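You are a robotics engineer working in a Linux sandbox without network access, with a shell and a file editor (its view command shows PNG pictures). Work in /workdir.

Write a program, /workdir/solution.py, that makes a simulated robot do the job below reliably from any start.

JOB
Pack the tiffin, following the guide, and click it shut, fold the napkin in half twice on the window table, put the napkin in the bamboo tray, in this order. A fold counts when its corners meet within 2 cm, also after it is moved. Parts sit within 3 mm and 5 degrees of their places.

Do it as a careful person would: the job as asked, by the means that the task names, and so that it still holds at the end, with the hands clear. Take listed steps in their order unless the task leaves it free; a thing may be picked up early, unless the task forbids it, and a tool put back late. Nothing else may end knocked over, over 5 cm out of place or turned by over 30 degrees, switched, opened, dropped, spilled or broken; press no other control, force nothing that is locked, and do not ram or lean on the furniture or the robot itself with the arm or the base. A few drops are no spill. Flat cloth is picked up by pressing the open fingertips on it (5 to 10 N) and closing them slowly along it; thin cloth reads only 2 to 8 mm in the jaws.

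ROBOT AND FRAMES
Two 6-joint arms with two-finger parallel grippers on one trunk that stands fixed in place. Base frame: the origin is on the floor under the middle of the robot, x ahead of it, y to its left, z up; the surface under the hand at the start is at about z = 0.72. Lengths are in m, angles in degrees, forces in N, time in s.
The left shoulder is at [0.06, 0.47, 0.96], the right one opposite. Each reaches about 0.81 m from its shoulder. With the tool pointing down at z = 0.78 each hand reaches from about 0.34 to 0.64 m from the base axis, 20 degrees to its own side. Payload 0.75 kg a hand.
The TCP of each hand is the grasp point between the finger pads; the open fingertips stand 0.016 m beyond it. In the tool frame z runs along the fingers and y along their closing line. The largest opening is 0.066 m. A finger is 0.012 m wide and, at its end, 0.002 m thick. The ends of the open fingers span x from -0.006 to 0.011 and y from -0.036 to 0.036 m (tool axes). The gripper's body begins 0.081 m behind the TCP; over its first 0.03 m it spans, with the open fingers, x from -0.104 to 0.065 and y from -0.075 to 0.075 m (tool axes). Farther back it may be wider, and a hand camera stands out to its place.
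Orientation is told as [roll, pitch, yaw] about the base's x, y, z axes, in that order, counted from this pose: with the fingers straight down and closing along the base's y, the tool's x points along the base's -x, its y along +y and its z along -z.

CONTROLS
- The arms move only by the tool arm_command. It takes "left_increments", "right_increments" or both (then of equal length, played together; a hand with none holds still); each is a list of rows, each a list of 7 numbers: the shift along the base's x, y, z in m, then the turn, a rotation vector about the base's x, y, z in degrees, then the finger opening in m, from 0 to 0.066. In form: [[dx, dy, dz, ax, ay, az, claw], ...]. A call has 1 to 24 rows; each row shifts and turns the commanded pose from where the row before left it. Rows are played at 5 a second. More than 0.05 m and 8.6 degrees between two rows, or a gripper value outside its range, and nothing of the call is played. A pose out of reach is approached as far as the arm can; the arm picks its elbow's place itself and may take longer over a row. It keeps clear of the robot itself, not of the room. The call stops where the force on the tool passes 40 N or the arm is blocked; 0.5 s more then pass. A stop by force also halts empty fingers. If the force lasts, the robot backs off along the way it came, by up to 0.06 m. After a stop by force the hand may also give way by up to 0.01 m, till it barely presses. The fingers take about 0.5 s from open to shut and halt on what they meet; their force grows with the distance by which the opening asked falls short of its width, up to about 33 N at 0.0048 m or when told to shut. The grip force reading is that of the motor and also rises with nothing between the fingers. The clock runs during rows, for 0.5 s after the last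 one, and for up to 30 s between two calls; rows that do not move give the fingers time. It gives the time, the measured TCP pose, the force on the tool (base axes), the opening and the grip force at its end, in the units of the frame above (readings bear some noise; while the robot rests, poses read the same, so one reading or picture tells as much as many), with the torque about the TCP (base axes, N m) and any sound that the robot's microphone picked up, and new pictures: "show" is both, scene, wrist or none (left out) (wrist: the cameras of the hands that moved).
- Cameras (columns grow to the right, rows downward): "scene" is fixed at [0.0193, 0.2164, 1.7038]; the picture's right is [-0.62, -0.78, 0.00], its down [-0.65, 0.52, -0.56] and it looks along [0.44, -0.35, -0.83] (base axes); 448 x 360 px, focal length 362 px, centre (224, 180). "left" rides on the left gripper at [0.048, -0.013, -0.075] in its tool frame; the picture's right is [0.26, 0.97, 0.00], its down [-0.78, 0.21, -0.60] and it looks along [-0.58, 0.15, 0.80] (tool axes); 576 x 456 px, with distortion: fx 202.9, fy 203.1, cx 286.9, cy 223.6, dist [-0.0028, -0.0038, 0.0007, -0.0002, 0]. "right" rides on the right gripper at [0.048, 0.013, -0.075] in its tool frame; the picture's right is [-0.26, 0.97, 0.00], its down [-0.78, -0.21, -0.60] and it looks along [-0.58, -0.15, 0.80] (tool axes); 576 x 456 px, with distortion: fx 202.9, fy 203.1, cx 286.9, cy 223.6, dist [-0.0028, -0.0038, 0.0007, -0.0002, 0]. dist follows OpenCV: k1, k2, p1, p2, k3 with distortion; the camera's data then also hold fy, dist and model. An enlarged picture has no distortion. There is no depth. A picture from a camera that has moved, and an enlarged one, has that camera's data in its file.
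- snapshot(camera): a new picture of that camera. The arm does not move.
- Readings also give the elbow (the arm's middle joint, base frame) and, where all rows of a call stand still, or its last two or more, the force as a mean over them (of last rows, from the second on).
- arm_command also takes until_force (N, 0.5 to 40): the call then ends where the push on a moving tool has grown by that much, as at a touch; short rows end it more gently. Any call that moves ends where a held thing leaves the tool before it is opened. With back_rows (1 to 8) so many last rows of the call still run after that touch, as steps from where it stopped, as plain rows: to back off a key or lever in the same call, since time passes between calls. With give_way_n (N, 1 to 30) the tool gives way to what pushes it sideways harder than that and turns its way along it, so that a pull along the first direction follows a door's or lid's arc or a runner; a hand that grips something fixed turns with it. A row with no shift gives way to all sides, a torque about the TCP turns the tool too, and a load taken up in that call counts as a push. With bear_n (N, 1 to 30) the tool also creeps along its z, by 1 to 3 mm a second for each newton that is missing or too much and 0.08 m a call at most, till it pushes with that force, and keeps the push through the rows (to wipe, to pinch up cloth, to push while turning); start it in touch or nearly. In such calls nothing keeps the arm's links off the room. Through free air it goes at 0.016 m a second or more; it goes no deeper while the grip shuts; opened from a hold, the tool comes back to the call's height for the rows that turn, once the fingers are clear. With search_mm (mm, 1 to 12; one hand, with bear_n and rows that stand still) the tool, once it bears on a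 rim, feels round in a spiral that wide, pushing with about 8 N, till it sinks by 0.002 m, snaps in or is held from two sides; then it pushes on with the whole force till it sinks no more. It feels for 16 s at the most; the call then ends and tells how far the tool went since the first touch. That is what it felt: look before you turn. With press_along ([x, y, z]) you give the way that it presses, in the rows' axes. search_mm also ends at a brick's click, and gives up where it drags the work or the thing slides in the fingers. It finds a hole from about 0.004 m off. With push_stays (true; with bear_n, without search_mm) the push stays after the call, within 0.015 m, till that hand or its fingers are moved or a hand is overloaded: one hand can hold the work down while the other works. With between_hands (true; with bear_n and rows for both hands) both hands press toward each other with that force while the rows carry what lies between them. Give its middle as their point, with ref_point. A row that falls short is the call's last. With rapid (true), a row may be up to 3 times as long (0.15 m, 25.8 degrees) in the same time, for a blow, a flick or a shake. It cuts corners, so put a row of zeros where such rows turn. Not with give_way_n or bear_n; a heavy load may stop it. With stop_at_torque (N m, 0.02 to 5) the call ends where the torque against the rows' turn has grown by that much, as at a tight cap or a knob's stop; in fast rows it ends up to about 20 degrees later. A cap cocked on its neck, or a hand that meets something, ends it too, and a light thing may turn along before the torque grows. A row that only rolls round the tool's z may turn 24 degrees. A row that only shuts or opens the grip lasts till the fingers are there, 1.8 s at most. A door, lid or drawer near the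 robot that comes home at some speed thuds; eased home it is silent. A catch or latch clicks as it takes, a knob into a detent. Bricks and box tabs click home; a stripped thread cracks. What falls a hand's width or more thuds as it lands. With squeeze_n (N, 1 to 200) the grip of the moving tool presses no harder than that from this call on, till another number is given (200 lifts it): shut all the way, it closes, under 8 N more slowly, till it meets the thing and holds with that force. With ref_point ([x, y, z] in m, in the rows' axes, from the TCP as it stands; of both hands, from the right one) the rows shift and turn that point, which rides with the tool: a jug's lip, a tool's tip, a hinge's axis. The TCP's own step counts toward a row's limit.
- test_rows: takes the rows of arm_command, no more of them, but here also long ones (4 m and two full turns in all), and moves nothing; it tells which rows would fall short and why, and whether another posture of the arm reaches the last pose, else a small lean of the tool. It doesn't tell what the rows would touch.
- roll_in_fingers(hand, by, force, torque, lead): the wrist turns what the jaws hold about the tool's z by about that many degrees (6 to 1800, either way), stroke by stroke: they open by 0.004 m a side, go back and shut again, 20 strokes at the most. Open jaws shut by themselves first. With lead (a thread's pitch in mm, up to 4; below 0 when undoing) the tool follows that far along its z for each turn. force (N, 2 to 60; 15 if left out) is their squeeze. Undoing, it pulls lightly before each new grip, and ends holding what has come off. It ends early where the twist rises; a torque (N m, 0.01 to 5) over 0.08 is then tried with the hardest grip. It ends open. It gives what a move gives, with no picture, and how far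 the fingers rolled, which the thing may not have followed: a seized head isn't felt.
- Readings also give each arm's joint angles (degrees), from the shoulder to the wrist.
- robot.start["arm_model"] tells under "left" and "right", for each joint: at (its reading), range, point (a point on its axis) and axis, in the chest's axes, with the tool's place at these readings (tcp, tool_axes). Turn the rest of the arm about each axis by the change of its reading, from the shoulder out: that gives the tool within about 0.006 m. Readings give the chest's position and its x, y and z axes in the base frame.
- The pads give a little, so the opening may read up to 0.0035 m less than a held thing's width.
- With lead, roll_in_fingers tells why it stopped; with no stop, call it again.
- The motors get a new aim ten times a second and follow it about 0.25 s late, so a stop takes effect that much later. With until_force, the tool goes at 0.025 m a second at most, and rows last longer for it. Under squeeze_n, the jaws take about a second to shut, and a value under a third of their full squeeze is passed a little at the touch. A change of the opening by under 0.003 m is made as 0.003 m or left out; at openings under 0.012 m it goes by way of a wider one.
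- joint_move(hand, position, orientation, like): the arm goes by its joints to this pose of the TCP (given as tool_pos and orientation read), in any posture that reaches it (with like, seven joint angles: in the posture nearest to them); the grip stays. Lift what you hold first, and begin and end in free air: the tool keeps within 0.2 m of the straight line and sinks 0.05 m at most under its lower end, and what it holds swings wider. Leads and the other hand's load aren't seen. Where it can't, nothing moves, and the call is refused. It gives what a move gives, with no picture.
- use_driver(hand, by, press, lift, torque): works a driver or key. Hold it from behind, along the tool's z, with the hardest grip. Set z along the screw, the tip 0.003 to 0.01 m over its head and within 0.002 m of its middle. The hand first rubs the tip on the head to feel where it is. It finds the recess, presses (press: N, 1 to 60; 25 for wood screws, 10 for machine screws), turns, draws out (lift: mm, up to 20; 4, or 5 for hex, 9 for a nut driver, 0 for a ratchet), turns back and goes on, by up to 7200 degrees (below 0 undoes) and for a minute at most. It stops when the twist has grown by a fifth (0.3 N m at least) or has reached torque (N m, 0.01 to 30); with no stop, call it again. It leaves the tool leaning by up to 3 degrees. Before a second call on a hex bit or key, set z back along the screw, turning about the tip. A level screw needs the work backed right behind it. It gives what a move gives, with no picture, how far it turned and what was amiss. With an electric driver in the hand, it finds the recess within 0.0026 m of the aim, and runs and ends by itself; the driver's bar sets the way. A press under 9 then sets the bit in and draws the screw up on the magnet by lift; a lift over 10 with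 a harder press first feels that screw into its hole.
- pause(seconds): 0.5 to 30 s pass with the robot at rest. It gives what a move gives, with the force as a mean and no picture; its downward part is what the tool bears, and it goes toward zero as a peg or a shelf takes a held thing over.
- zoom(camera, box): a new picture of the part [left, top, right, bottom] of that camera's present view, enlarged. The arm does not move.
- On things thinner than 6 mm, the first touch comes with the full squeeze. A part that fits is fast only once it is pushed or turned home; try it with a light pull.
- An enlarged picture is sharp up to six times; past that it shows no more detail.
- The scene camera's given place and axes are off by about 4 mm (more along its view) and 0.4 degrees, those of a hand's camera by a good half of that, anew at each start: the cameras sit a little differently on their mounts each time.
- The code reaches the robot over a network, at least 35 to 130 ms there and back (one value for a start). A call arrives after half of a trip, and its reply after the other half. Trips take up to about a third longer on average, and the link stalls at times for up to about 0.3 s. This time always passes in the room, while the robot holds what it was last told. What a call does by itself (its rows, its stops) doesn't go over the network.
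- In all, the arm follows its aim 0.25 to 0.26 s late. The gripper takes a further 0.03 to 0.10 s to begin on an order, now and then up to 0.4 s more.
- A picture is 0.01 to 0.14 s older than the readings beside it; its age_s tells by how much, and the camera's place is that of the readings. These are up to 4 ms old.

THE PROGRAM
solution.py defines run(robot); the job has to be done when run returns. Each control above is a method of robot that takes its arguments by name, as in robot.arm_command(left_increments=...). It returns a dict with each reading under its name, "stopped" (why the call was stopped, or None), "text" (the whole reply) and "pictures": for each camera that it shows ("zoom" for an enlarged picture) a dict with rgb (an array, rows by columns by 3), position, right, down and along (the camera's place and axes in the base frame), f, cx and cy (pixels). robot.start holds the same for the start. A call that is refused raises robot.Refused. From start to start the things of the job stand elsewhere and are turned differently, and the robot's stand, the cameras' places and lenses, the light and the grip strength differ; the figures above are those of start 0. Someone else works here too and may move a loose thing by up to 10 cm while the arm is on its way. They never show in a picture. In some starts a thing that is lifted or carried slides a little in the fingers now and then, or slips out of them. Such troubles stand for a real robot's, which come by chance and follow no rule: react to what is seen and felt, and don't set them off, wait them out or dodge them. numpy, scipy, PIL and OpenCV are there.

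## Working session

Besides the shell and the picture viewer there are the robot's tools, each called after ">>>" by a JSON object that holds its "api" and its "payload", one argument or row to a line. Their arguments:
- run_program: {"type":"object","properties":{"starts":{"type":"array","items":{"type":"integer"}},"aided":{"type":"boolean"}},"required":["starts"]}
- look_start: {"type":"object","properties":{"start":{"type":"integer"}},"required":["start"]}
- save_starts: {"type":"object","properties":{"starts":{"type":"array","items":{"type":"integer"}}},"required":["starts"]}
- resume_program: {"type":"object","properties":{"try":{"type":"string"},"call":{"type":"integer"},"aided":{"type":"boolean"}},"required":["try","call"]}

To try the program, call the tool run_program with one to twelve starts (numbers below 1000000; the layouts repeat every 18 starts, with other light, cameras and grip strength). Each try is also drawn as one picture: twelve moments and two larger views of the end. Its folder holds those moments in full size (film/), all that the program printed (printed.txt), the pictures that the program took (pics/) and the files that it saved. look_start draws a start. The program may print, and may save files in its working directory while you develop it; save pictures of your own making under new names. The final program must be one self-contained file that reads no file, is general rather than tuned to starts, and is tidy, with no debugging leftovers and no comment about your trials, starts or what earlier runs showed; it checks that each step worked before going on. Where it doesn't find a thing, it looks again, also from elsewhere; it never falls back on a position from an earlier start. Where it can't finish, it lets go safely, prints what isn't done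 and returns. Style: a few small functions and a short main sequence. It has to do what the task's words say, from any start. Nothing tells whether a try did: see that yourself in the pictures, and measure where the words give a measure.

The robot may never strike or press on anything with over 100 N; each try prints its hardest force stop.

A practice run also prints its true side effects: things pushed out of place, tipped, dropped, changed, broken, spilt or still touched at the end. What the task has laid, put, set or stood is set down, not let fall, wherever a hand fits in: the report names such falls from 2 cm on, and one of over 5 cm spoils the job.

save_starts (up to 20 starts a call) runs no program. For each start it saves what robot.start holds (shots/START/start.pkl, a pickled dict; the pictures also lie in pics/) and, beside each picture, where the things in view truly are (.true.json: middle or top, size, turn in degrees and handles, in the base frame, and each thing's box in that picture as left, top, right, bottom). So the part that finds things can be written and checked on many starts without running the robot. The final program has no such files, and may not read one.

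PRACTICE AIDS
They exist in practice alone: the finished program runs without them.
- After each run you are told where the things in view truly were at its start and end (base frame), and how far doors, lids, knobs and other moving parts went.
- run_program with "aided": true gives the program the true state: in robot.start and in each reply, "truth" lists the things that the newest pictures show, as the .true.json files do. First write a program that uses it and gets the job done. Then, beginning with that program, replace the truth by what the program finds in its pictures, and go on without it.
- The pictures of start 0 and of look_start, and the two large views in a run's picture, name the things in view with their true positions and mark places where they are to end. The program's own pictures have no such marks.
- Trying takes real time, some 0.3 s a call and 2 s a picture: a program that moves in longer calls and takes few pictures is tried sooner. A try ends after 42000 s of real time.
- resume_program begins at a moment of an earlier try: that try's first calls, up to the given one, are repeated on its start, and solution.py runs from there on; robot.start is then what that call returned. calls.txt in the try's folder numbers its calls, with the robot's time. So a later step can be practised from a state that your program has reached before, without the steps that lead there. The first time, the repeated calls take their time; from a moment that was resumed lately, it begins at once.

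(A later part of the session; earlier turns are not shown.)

View /workdir/v/a.png

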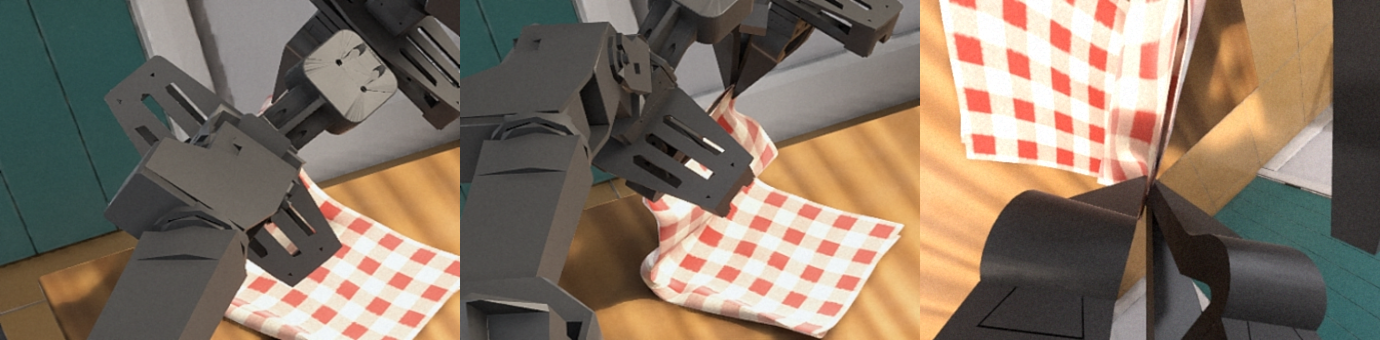

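```bash
cd /workdir; python3 cm.py 129_start18 | grep -o "rpinched.*lface"; python3 - <<'E'
s=open('src/70_napkin.py').read()
a=s.index("def draw_back"); b=s.index("def pinch_edge")
s=s[:a]+'''def draw_back(left, right, corner, way, goal):
    """Press on the far end and draw the napkin back on to the table, taut against the held corner."""
    right.opening = 0.04
    pos, rot = right.reaching(beside(corner, way, 0.23, 0.075), hand_pose(way + np.radians(150)))
    right.move(*right.reaching(pos + 0.12 * UP, rot))
    press_on({right: (pos, rot)}, LIGHT_PRESS)
    ends = {right: (0.23 + TAUT, 0.075, right.rot, hand_pose(np.pi / 2, 0.1, np.pi / 2)),
            left: (STUB, INSET, left.rot, hand_pose(SECOND_WAY + np.pi / 2, 0.25, SECOND_WAY))}
    for share in (0.2, 0.4, 0.6, 0.8, 1, 1):
        rows = {}
        for arm, (ahead, inward, first, last) in ends.items():
            tip = beside(corner + share * (goal - corner), way + share * (SECOND_WAY - way), ahead, inward)
            pos, rot = tip_pose(tip, turn(share * turn_between(first, last)) @ first)
            rows[arm] = [[*at(pos - arm.pos, 0) / 5, *np.degrees(turn_between(arm.rot, rot)) / 5, arm.opening]] * 5
        play(rows, **LIGHT_PRESS)
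        DEBUG("drawn", gap(left.tip, right.tip) - np.hypot(0.23 - STUB, 0.075 - INSET))
    lift_off([right], 0.016)
    lift_off([left], 0.006)
    right.move(*right.reaching(right.tip + 0.07 * UP, right.rot))


'''+s[b:]
a=s.index("    start = left.tip\n    through((start, 0.04"); b=s.index("    settle(hem_poses(left, right, spot")
s=s[:a]+'''    start, back = left.tip, heading(way + np.pi - 0.4)
    through(*[(start + length * back, height, lean) for length, height, lean in LIFT])
    DEBUG("hung", left)
    far = beside(start, way, 0.03, -0.05)
    for length, height, lean in LOOKS:
        through((start + length * back, height, lean))
        with suppress(Mishap):
            far, way = find_corner(look(left), far, way, 1)
            break
    else:
        raise Mishap("the napkin's far corner is not in sight")
    DEBUG("far", far, way)
    spot = beside(far, way, -SHORT, INSET - WIDE)
    through(*[(spot - length * heading(way), height, BACK) for length, height in ARC])
'''+s[b:]
s=s.replace("SAG = 0.008\n","""SAG, TAUT = 0.0, 0.005
LIFT = ((0, 0.04, 0.1), (0.05, 0.1, 0.4), (0.1, 0.16, 0.7), (0.11, 0.125, 0.7), (0.095, 0.115, 0.55))
LOOKS = ((0.07, 0.11, 0.3), (0.06, 0.105, 0.15))
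ARC = ((0.04, 0.09), (0.023, 0.07), (0.008, 0.04))
""")
open('src/70_napkin.py','w').write(s)
s=open('t_h.py').read()
s=s.replace("        if tag=='end':","        if tag=='drawn': return p('d%+.0f'%(a[0]*1e3))\n        if tag=='hung': return add(d.scene(at(L.tip,.78)-.02*X,.12)['pictures']['zoom']['rgb'],tag)\n        if tag=='end':")
s=s.replace("if tag=='far': c=corners(d);","if tag=='far': add(d.log[-1]['pic']['rgb'][20:360,75:500],tag); c=corners(d);")
s=s.replace("if tag=='face': d.look(L,tag); return p('face %.1f'%(L.width*1e3),*(['M%d'%mx()] if d.stage>2 else []))","if tag=='face': cam(L,tag); c=corners(d); return p('face %.1f'%(L.width*1e3),'M%d'%mx() if d.stage>2 else m([(L.tip-mine(d,u))@L.rot[:,2] for u in c if gap(u,L.tip)<.08]))")
open('t_h.py','w').write(s)
open('t63.py','w').write('''def run(robot):
    d=resumed(robot,open('/workdir/from.txt').read().strip()); L,R=d.L,d.R; d.stage=2
    try:
        view=d.look(L); globals()['overhang']=lambda *a:find_corner(view,at(L.tip,TABLE_Z),D(-87),-1)
        second_fold(L,R,None,d.board[0]-TABLE_EDGE)
    except Trouble as e: print('TROUBLE',e)
    finally: d.save()
''')
E
cat t_common.py t_h.py t55.py > t.py; ./build.sh t.py; for e in "Y=.28" "Y=.35 NEAR=.28"; do env $e DRY=1 python3 dry.py 10 | grep -v "hands [12].* trunk [1-9]" | grep "near\|far\|set\|TROU\|mishap\|ok"; done; echo "[dict()]" > var.txt; cat t_common.py t_h.py t63.py > t.py; ./build.sh t.py
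```

```text
rpinched 82l 87l 93l 95l 97l 99l 119l 128lface
  [near! call 7 hands 0 trunk 99 table 99]
  [near! call 8 hands 0 trunk 99 table 86]
  [near! call 9 hands 0 trunk 99 table 71]
  [near! call 10 hands 0 trunk 99 table 51]
  [near! call 11 hands 0 trunk 99 table 46]
  [near! call 14 hands 0 trunk 99 table 45]
  [near! call 15 hands 0 trunk 99 table 45]
  [near! call 16 hands 0 trunk 99 table 45]
  [near! call 19 hands 0 trunk 99 table 72]
  [near! call 23 hands 0 trunk 17 table 51]
far l [390,239,830] q[31 35 83  6 84 62] l22 r [310,197,834] q[70 59 42 -4 41 49] l37 
set l [437,182,727] q[34 62 52  5 90 66] l25 r [358,137,730] q[64 61 58 -3 25 42] l35 
dry ok 280.8 149
  [near! call 7 hands 0 trunk 99 table 99]
  [near! call 8 hands 0 trunk 99 table 86]
  [near! call 9 hands 0 trunk 99 table 71]
  [near! call 10 hands 0 trunk 99 table 51]
  [near! call 11 hands 0 trunk 99 table 46]
  [near! call 14 hands 0 trunk 99 table 45]
  [near! call 15 hands 0 trunk 99 table 45]
  [near! call 16 hands 0 trunk 99 table 45]
  [near! call 19 hands 0 trunk 99 table 72]
  [near! call 23 hands 0 trunk 17 table 51]
far l [400,239,830] q[31 37 80  6 85 62] l22 r [320,196,834] q[69 60 40 -3 42 47] l37 
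set l [447,182,727] q[34 62 52  6 89 65] l23 r [368,137,730] q[63 62 56 -2 26 40] l35 
dry ok 281.6000000000001 151
```

>>> {"api": "resume_program", "payload": {
  "try": "129_start18",
  "call": 119,
  "aided": true
}}

```text
start 18: the program ran to its end; ended at 282 s after 74 calls; force stops 0; side effects: tf napkin is still touched; picture: runs/147_start18/film.png
truly, at the start (base frame, m): yellow rice tin middle [0.53, -0.465, 0.752], turned -90.0 degrees; roti roll middle [0.294, -0.465, 0.739], turned 0.0 degrees; roti roll middle [0.437, -0.562, 0.739], turned -176.0 degrees; roti roll middle [0.414, -0.465, 0.739], turned 0.0 degrees; laddoo sweet middle [0.501, -0.255, 0.747], turned -90.0 degrees; laddoo sweet middle [0.496, -0.31, 0.747], turned 172.0 degrees; laddoo sweet middle [0.563, -0.206, 0.747], turned -82.0 degrees; laddoo sweet middle [0.587, -0.339, 0.747], turned 156.0 degrees; red tiffin tin middle [0.335, -0.602, 0.752], turned -90.0 degrees; green tiffin tin middle [0.42, -0.728, 0.755], turned -90.0 degrees; tiffin lid middle [0.52, -0.615, 0.744], turned -90.0 degrees; napkin middle [0.421, 0.065, 0.72], its own corners [[0.334, 0.235, 0.721], [0.253, -0.012, 0.721], [0.502, -0.097, 0.721], [0.582, 0.15, 0.722]], 100% lying open; tray top [0.367, -0.292, 0.733], turned -90.0 degrees; bamboo tray middle [0.367, -0.292, 0.739], turned -90.0 degrees; blue board middle [0.435, -0.49, 0.724], turned -90.0 degrees
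truly, at the end (base frame, m): yellow rice tin middle [0.53, -0.465, 0.752], turned -90.0 degrees; roti roll middle [0.294, -0.465, 0.739], turned 0.0 degrees; roti roll middle [0.437, -0.562, 0.739], turned -176.0 degrees; roti roll middle [0.414, -0.465, 0.739], turned 0.0 degrees; laddoo sweet middle [0.501, -0.255, 0.747], turned -90.0 degrees; laddoo sweet middle [0.496, -0.31, 0.747], turned 172.0 degrees; laddoo sweet middle [0.563, -0.206, 0.747], turned -82.0 degrees; laddoo sweet middle [0.587, -0.339, 0.747], turned 156.0 degrees; red tiffin tin middle [0.335, -0.602, 0.752], turned -90.0 degrees; green tiffin tin middle [0.42, -0.728, 0.755], turned -90.0 degrees; tiffin lid middle [0.52, -0.615, 0.744], turned -90.0 degrees; napkin middle [0.381, 0.199, 0.752], its own corners [[0.412, 0.239, 0.831], [0.477, 0.172, 0.721], [0.482, 0.186, 0.721], [0.409, 0.235, 0.837]], 27% lying open; tray top [0.367, -0.292, 0.733], turned -90.0 degrees
face 1.7 [8,14] d-4 d+3 d+4 d+7 d+7 d+6 back [[-8,-4],[2,11]] end 24   !! t=258.8 ['right hand out of reach, approached as far as the arm can: row 4 (row 4: joint 2 at its end (1 is at the shoul']
w1.7 TROUBLE the napkin's far corner is not in sight
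```

View /workdir/runs/147_start18/m.png

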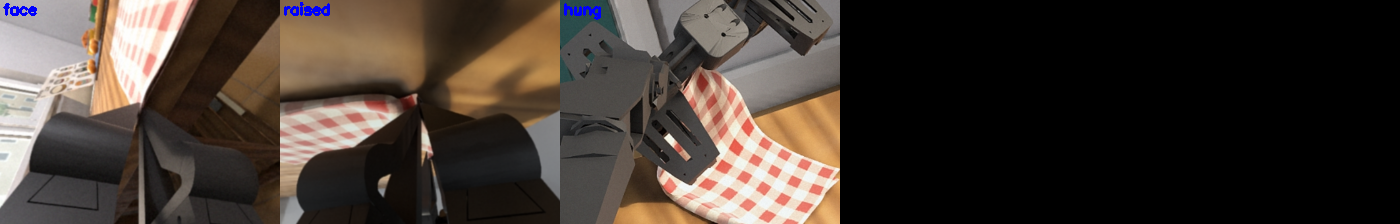

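```bash
cd /workdir && cat an14.py | head -30; python3 lp.py 147_start18 right:0 left:-2,-1
```

```text
import pickle,numpy as np,runpy,sys,cv2
G=runpy.run_path('lib.py'); globals().update({k:v for k,v in G.items() if not k.startswith('__')}); D=np.radians
np.set_printoptions(suppress=True,precision=1)
import re
def load(run):
    st=pickle.load(open('runs/%s/state.pkl'%run,'rb'))
    class Rb: start=dict(pickle.load(open('shots/10/start.pkl','rb')),arm_model=st['model'])
    A={s:Arm(Rb,s) for s in('left','right')}
    for s in A: A[s].offsets,A[s].mount=st[s[0].upper()]
    def view(e):
        arm=A[e['side']]; arm.q,arm.width=e['q'],e['width']; return View(e['pic'],arm),arm
    return st['log'],view
def cs(e): return np.array([o for o in e['truth'] if o['name']=='napkin'][0]['own_corners'])
def rect(v,p,s,t,marks=(),tag=''):
    way=SECOND_WAY; ahead=heading(way); out=heading(way+np.pi/2)
    S,T=np.arange(*s,.0005),np.arange(*t,.0005); grid=at(p,TABLE_Z+.001)+S[None,:,None]*ahead+T[:,None,None]*out
    im=np.ascontiguousarray(sample(v.rgb,v.project(grid))[...,::-1].clip(0,255).astype(np.uint8))
    for m,c in marks: cv2.drawMarker(im,(int(((m-p)@ahead-s[0])*2000),int(((m-p)@out-t[0])*2000)),c,markerSize=10)
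    cv2.putText(im,tag,(3,14),0,.45,(255,0,0),1); return im
if __name__=='__main__':
  a,b,c=[],[],[]; ahead=heading(SECOND_WAY); out=heading(SECOND_WAY+np.pi/2); B=np.array([ahead,out])
  for run in sys.argv[1:]:
    log,view=load(run); i=[k for k,e in enumerate(log) if e['tag']=='raised'][0]; j=[k for k,e in enumerate(log) if e['tag']=='set'][0]
    v,arm=view(log[i-1]); end=at(arm.tip-.035*ahead,TABLE_Z)
    def h(t):
        try: return round(1e3*hem(v,end+t*out,-ahead))
        except Mishap: return None
    a.append(rect(v,end,(-.04,.075),(-.04,.06),[(end,(255,0,0))],run[-7:]))
    far=np.r_[eval(re.search(r'far (\[.*?\])',open('runs/%s/printed.txt'%run).read())[1]),720]/1e3
    v,arm=view(log[j-1]); c1=cs(log[j-1]); k=c1[:,2].argsort()[:2]; b.append(rect(v,far,(-.07,.045),(-.08,.03),[(far,(255,0,0))]))
```

View /workdir/v/a.png

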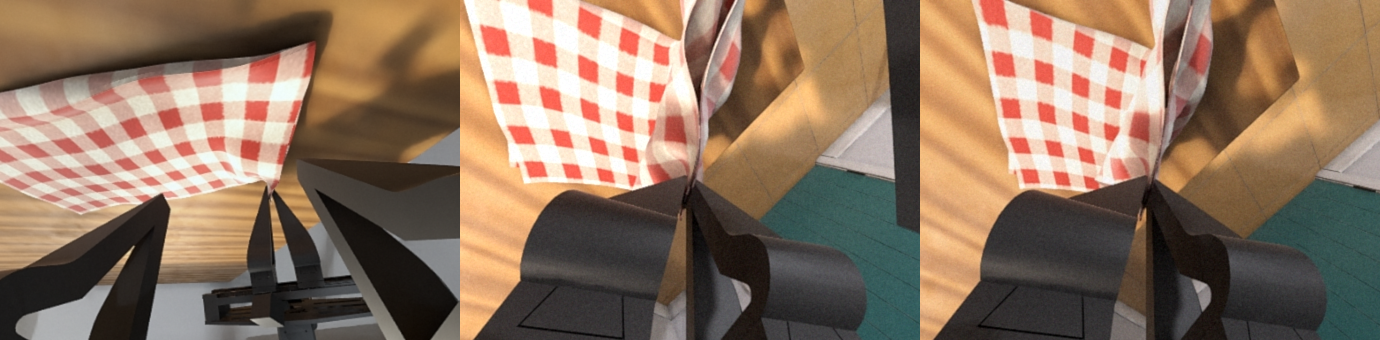

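```bash
cd /workdir; cat > an18.py <<'E'
from an14 import *
log,view=load('147_start18'); ims=[]
for e in log[-2:]:
    v,arm=view(e); c=cs(e)[1]; far=at(c,TABLE_Z); way=SECOND_WAY
    im=np.ascontiguousarray((v.rgb*(0.5+0.5*v.free[...,None]))[...,::-1].astype(np.uint8))[:300,:420]; ims.append(im)
    w=weave(v,far-.04*(heading(way)+heading(way+np.pi/2)),way); print(np.degrees(w))
    for o,t in((heading(w),heading(w+np.pi/2)),(heading(w+np.pi/2),heading(w))):
        try: print(hem(v,far-.026*t,o))
        except Mishap as x: print(x)
cv2.imwrite('v/a.png',np.hstack(ims))
E
python3 an18.py
```

```text
-48.99999999999999
-0.006999999999999965
the napkin's edge is not in sight
-49.49999999999999
-0.004999999999999963
the napkin's edge is not in sight
```

```bash
cd /workdir && python3 - <<'E'
s=open('src/70_napkin.py').read(); o=open('old/70_napkin_K.py').read()
f=lambda t:(t.index("def draw_back"),t.index("def pinch_edge"))
a,b=f(s); c,e=f(o); s=s[:a]+o[c:e]+s[b:]
s=s.replace("heading(way + np.pi - 0.4)","heading(way + np.pi - DR)").replace("SAG, TAUT = 0.0, 0.005","SAG, DR = 0.003, 0.0")
s=s.replace("far = beside(start, way, 0.03, -0.05)","far = beside(start, way, 0.025, -INSET)")
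s=s.replace('''    for length, height, lean in LOOKS:
        through((start + length * back, height, lean))''','''    for length, outward, height, lean in LOOKS:
        through((beside(start + length * back, way, 0, -outward), height, lean))''')
s=s.replace("LOOKS = ((0.07, 0.11, 0.3), (0.06, 0.105, 0.15))","LOOKS = ((0.07, 0.015, 0.11, 0.3), (0.065, 0.03, 0.105, 0.15), (0.05, 0.04, 0.1, 0.15))")
open('src/70_napkin.py','w').write(s)
E
cat t_common.py t_h.py t55.py > t.py; ./build.sh t.py; for e in "Y=.28"; do env $e DRY=1 python3 dry.py 10 | sed -n '/^back/,/^up/p' | grep -v "hands [12].* trunk [1-9]"; done; echo "[dict()]" > var.txt; cat t_common.py t_h.py t63.py > t.py; ./build.sh t.py
```

```text
back l [401,164,740] q[ 39  34 105  11  29  60] l13 r [454,-46,835] q[ 46  51  49   4  76 -45] l5 
far l [380,232,830] q[33 34 85  6 83 63] l22 r [301,191,835] q[72 58 42 -9 45 52] l35 
set l [406,163,727] q[38 59 59  7 86 69] l25 r [327,119,732] q[66 55 71 -8 19 49] l35 
up l [426,130,755] q[39 63 44  8 95 70] l23 r [345,91,768] q[63 47 79 -2 17 40] l36 
```

>>> {"api": "resume_program", "payload": {
  "try": "129_start18",
  "call": 119,
  "aided": true
}}

```text
start 18: the program ran to its end; ended at 305 s after 95 calls; force stops 0; side effects: none; picture: runs/148_start18/film.png
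truly, at the start (base frame, m): yellow rice tin middle [0.53, -0.465, 0.752], turned -90.0 degrees; roti roll middle [0.294, -0.465, 0.739], turned 0.0 degrees; roti roll middle [0.437, -0.562, 0.739], turned -176.0 degrees; roti roll middle [0.414, -0.465, 0.739], turned 0.0 degrees; laddoo sweet middle [0.501, -0.255, 0.747], turned -90.0 degrees; laddoo sweet middle [0.496, -0.31, 0.747], turned 172.0 degrees; laddoo sweet middle [0.563, -0.206, 0.747], turned -82.0 degrees; laddoo sweet middle [0.587, -0.339, 0.747], turned 156.0 degrees; red tiffin tin middle [0.335, -0.602, 0.752], turned -90.0 degrees; green tiffin tin middle [0.42, -0.728, 0.755], turned -90.0 degrees; tiffin lid middle [0.52, -0.615, 0.744], turned -90.0 degrees; napkin middle [0.421, 0.065, 0.72], its own corners [[0.334, 0.235, 0.721], [0.253, -0.012, 0.721], [0.502, -0.097, 0.721], [0.582, 0.15, 0.722]], 100% lying open; tray top [0.367, -0.292, 0.733], turned -90.0 degrees; bamboo tray middle [0.367, -0.292, 0.739], turned -90.0 degrees; blue board middle [0.435, -0.49, 0.724], turned -90.0 degrees
truly, at the end (base frame, m): yellow rice tin middle [0.53, -0.465, 0.752], turned -90.0 degrees; roti roll middle [0.294, -0.465, 0.739], turned 0.0 degrees; roti roll middle [0.437, -0.562, 0.739], turned -176.0 degrees; roti roll middle [0.414, -0.465, 0.739], turned 0.0 degrees; laddoo sweet middle [0.501, -0.255, 0.747], turned -90.0 degrees; laddoo sweet middle [0.496, -0.31, 0.747], turned 172.0 degrees; laddoo sweet middle [0.563, -0.206, 0.747], turned -82.0 degrees; laddoo sweet middle [0.587, -0.339, 0.747], turned 156.0 degrees; red tiffin tin middle [0.335, -0.602, 0.752], turned -90.0 degrees; green tiffin tin middle [0.42, -0.728, 0.755], turned -90.0 degrees; tiffin lid middle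 [0.52, -0.615, 0.744], turned -90.0 degrees; napkin middle [0.391, 0.147, 0.725], its own corners [[0.414, 0.203, 0.726], [0.463, 0.184, 0.721], [0.464, 0.192, 0.721], [0.428, 0.182, 0.758]], 24% lying open; tray top [0.367, -0.292, 0.733], turned -90.0 degrees; bamboo tray middle [0.367, -0.292, 0.739], turned -90.0 degrees
face 2.0 [8,14] back [[-7,-5],[-1,11]] end 35   !! t=253.2 ['right hand out of reach, approached as far as the arm can: row 4 (row 4: joint 2 at its end (1 is at the shoul']
w2.0 Rw 2.0 far [450,187] -41 moved [1,-8] b19 set [[-33,1,14],[-30,-7,18]] up [[-9,-14,29],[-7,-18,31]] 
  F2 [[-47,-22,5],[-23,-28,37]] MAX 53 seen [2,12]
```

View /workdir/runs/148_start18/m.png

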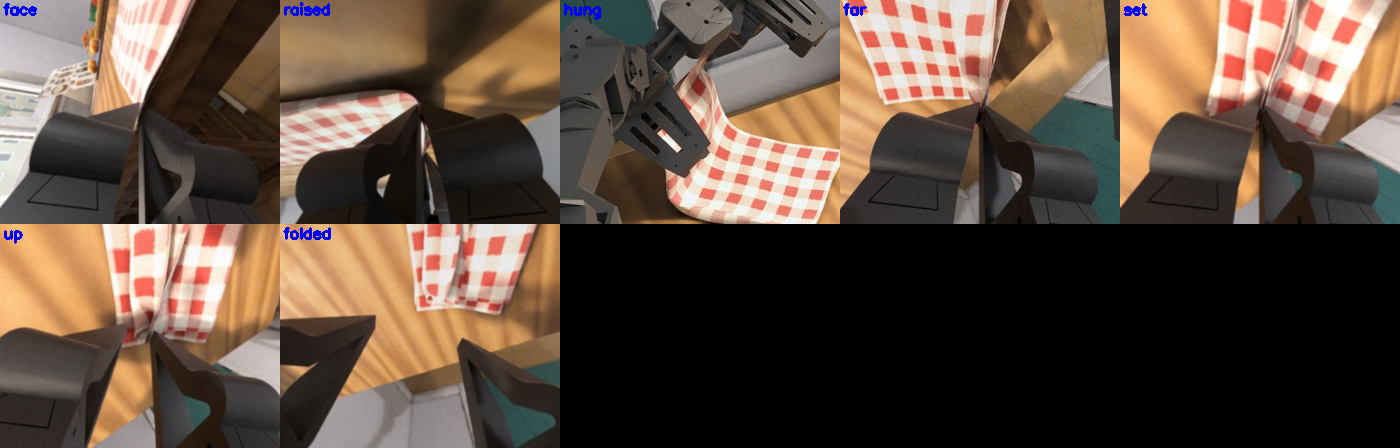

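```bash
cd /workdir && cat > an18.py <<'E'
from an14 import *
ims=[]
for run in sys.argv[1:]:
    log,view=load(run); i=[k for k,e in enumerate(log) if e['tag']=='raised'][0]
    v,arm=view(log[i-1]); c=cs(log[i-1]); print(run,(c*1e3).round().tolist(), 'R', (view(log[i])[1].tip*1e3).round())
    ims.append(np.vstack([cv2.resize(rect(v,np.array([.403,.19,.72]),(-.06,.3),(-.17,.04),[(at(u,.72),(255,0,0)) for u in c],run),(460,268)),cv2.resize(log[i-1]['pic']['rgb'][:260,:460,::-1],(460,260))]))
cv2.imwrite('v/a.png',np.hstack(ims))
E
python3 an18.py 129_start26 129_start18 148_start18
```

```text
129_start26 [[420.0, 179.0, 749.0], [529.0, -23.0, 721.0], [532.0, -24.0, 722.0], [419.0, 177.0, 748.0]] R [327. 128. 734.]
129_start18 [[421.0, 175.0, 741.0], [521.0, -33.0, 721.0], [529.0, -26.0, 722.0], [419.0, 172.0, 747.0]] R [328. 134. 735.]
148_start18 [[416.0, 172.0, 743.0], [504.0, -45.0, 721.0], [511.0, -38.0, 722.0], [412.0, 168.0, 747.0]] R [307. 146. 738.]
```

View /workdir/v/a.png

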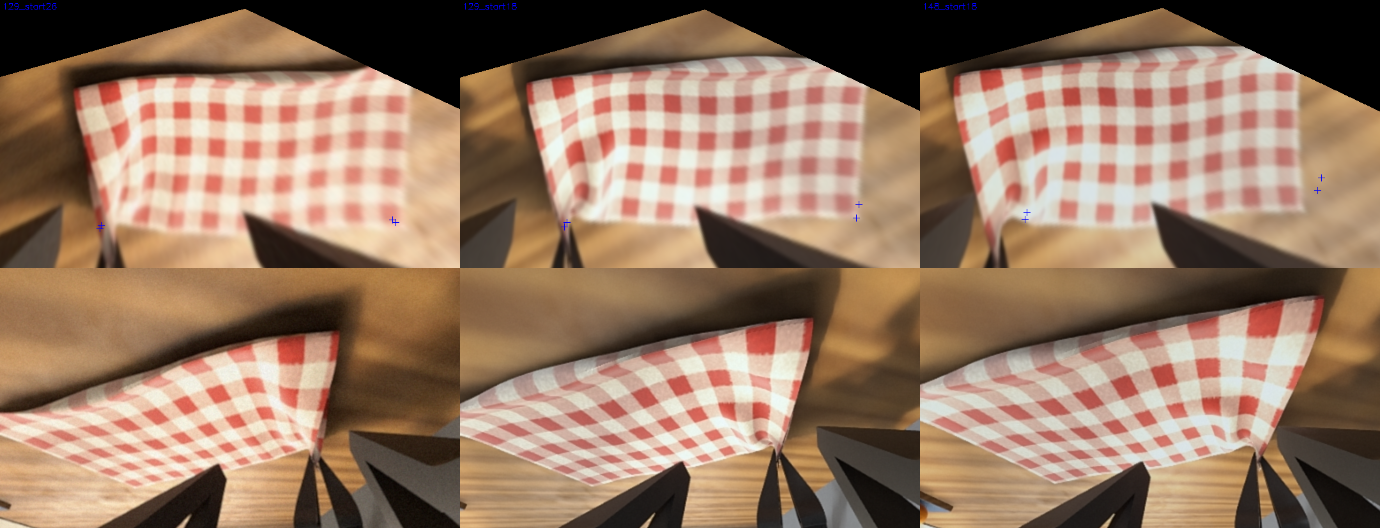

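```bash
cd /workdir; python3 - <<'E'
s=open('t_h.py').read()
a=s.index("    r=robot.snapshot(camera='scene'); nm="); b=s.index("    d=Dev(robot,f)")
s=s[:a]+"    r=robot.snapshot(camera='scene'); f='/workdir/runs/%s/state.pkl'%globals().get('FROM',folder)\n"+s[b:]
open('t_h.py','w').write(s)
E
echo 129_start18 > from.txt; cat t_common.py t_h.py t63.py > t.py; ./build.sh t.py
```

```text
(no output)
```

>>> {"api": "resume_program", "payload": {
  "try": "129_start18",
  "call": 119,
  "aided": true
}}

```text
start 18: the program ran to its end; ended at 325 s after 110 calls; force stops 0; side effects: none; picture: runs/149_start18/film.png
truly, at the start (base frame, m): yellow rice tin middle [0.53, -0.465, 0.752], turned -90.0 degrees; roti roll middle [0.294, -0.465, 0.739], turned 0.0 degrees; roti roll middle [0.437, -0.562, 0.739], turned -176.0 degrees; roti roll middle [0.414, -0.465, 0.739], turned 0.0 degrees; laddoo sweet middle [0.501, -0.255, 0.747], turned -90.0 degrees; laddoo sweet middle [0.496, -0.31, 0.747], turned 172.0 degrees; laddoo sweet middle [0.563, -0.206, 0.747], turned -82.0 degrees; laddoo sweet middle [0.587, -0.339, 0.747], turned 156.0 degrees; red tiffin tin middle [0.335, -0.602, 0.752], turned -90.0 degrees; green tiffin tin middle [0.42, -0.728, 0.755], turned -90.0 degrees; tiffin lid middle [0.52, -0.615, 0.744], turned -90.0 degrees; napkin middle [0.421, 0.065, 0.72], its own corners [[0.334, 0.235, 0.721], [0.253, -0.012, 0.721], [0.502, -0.097, 0.721], [0.582, 0.15, 0.722]], 100% lying open; tray top [0.367, -0.292, 0.733], turned -90.0 degrees; bamboo tray middle [0.367, -0.292, 0.739], turned -90.0 degrees; blue board middle [0.435, -0.49, 0.724], turned -90.0 degrees
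truly, at the end (base frame, m): yellow rice tin middle [0.53, -0.465, 0.752], turned -90.0 degrees; roti roll middle [0.294, -0.465, 0.739], turned 0.0 degrees; roti roll middle [0.437, -0.562, 0.739], turned -176.0 degrees; roti roll middle [0.414, -0.465, 0.739], turned 0.0 degrees; laddoo sweet middle [0.501, -0.255, 0.747], turned -90.0 degrees; laddoo sweet middle [0.496, -0.31, 0.747], turned 172.0 degrees; laddoo sweet middle [0.563, -0.206, 0.747], turned -82.0 degrees; laddoo sweet middle [0.587, -0.339, 0.747], turned 156.0 degrees; red tiffin tin middle [0.335, -0.602, 0.752], turned -90.0 degrees; green tiffin tin middle [0.42, -0.728, 0.755], turned -90.0 degrees; tiffin lid middle [0.52, -0.615, 0.744], turned -90.0 degrees; napkin middle [0.34, 0.16, 0.725], its own corners [[0.426, 0.135, 0.721], [0.414, 0.16, 0.721], [0.426, 0.157, 0.721], [0.423, 0.125, 0.721]], 28% lying open; tray top [0.367, -0.292, 0.733], turned -90.0 degrees; bamboo tray middle [0.367, -0.292, 0.739], turned -90.0 degrees
face 2.0 [5,10] back [[-7,-4],[1,10]] end -12 w0.0 end 1 w8.6 Rw 8.6 far [421,153] -53 moved [2,-3] b20 set [[-21,1,11],[-19,-4,16]] up [[10,-4,12],[19,-13,3]] TROUBLE the napkin's edge is not in sight
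```

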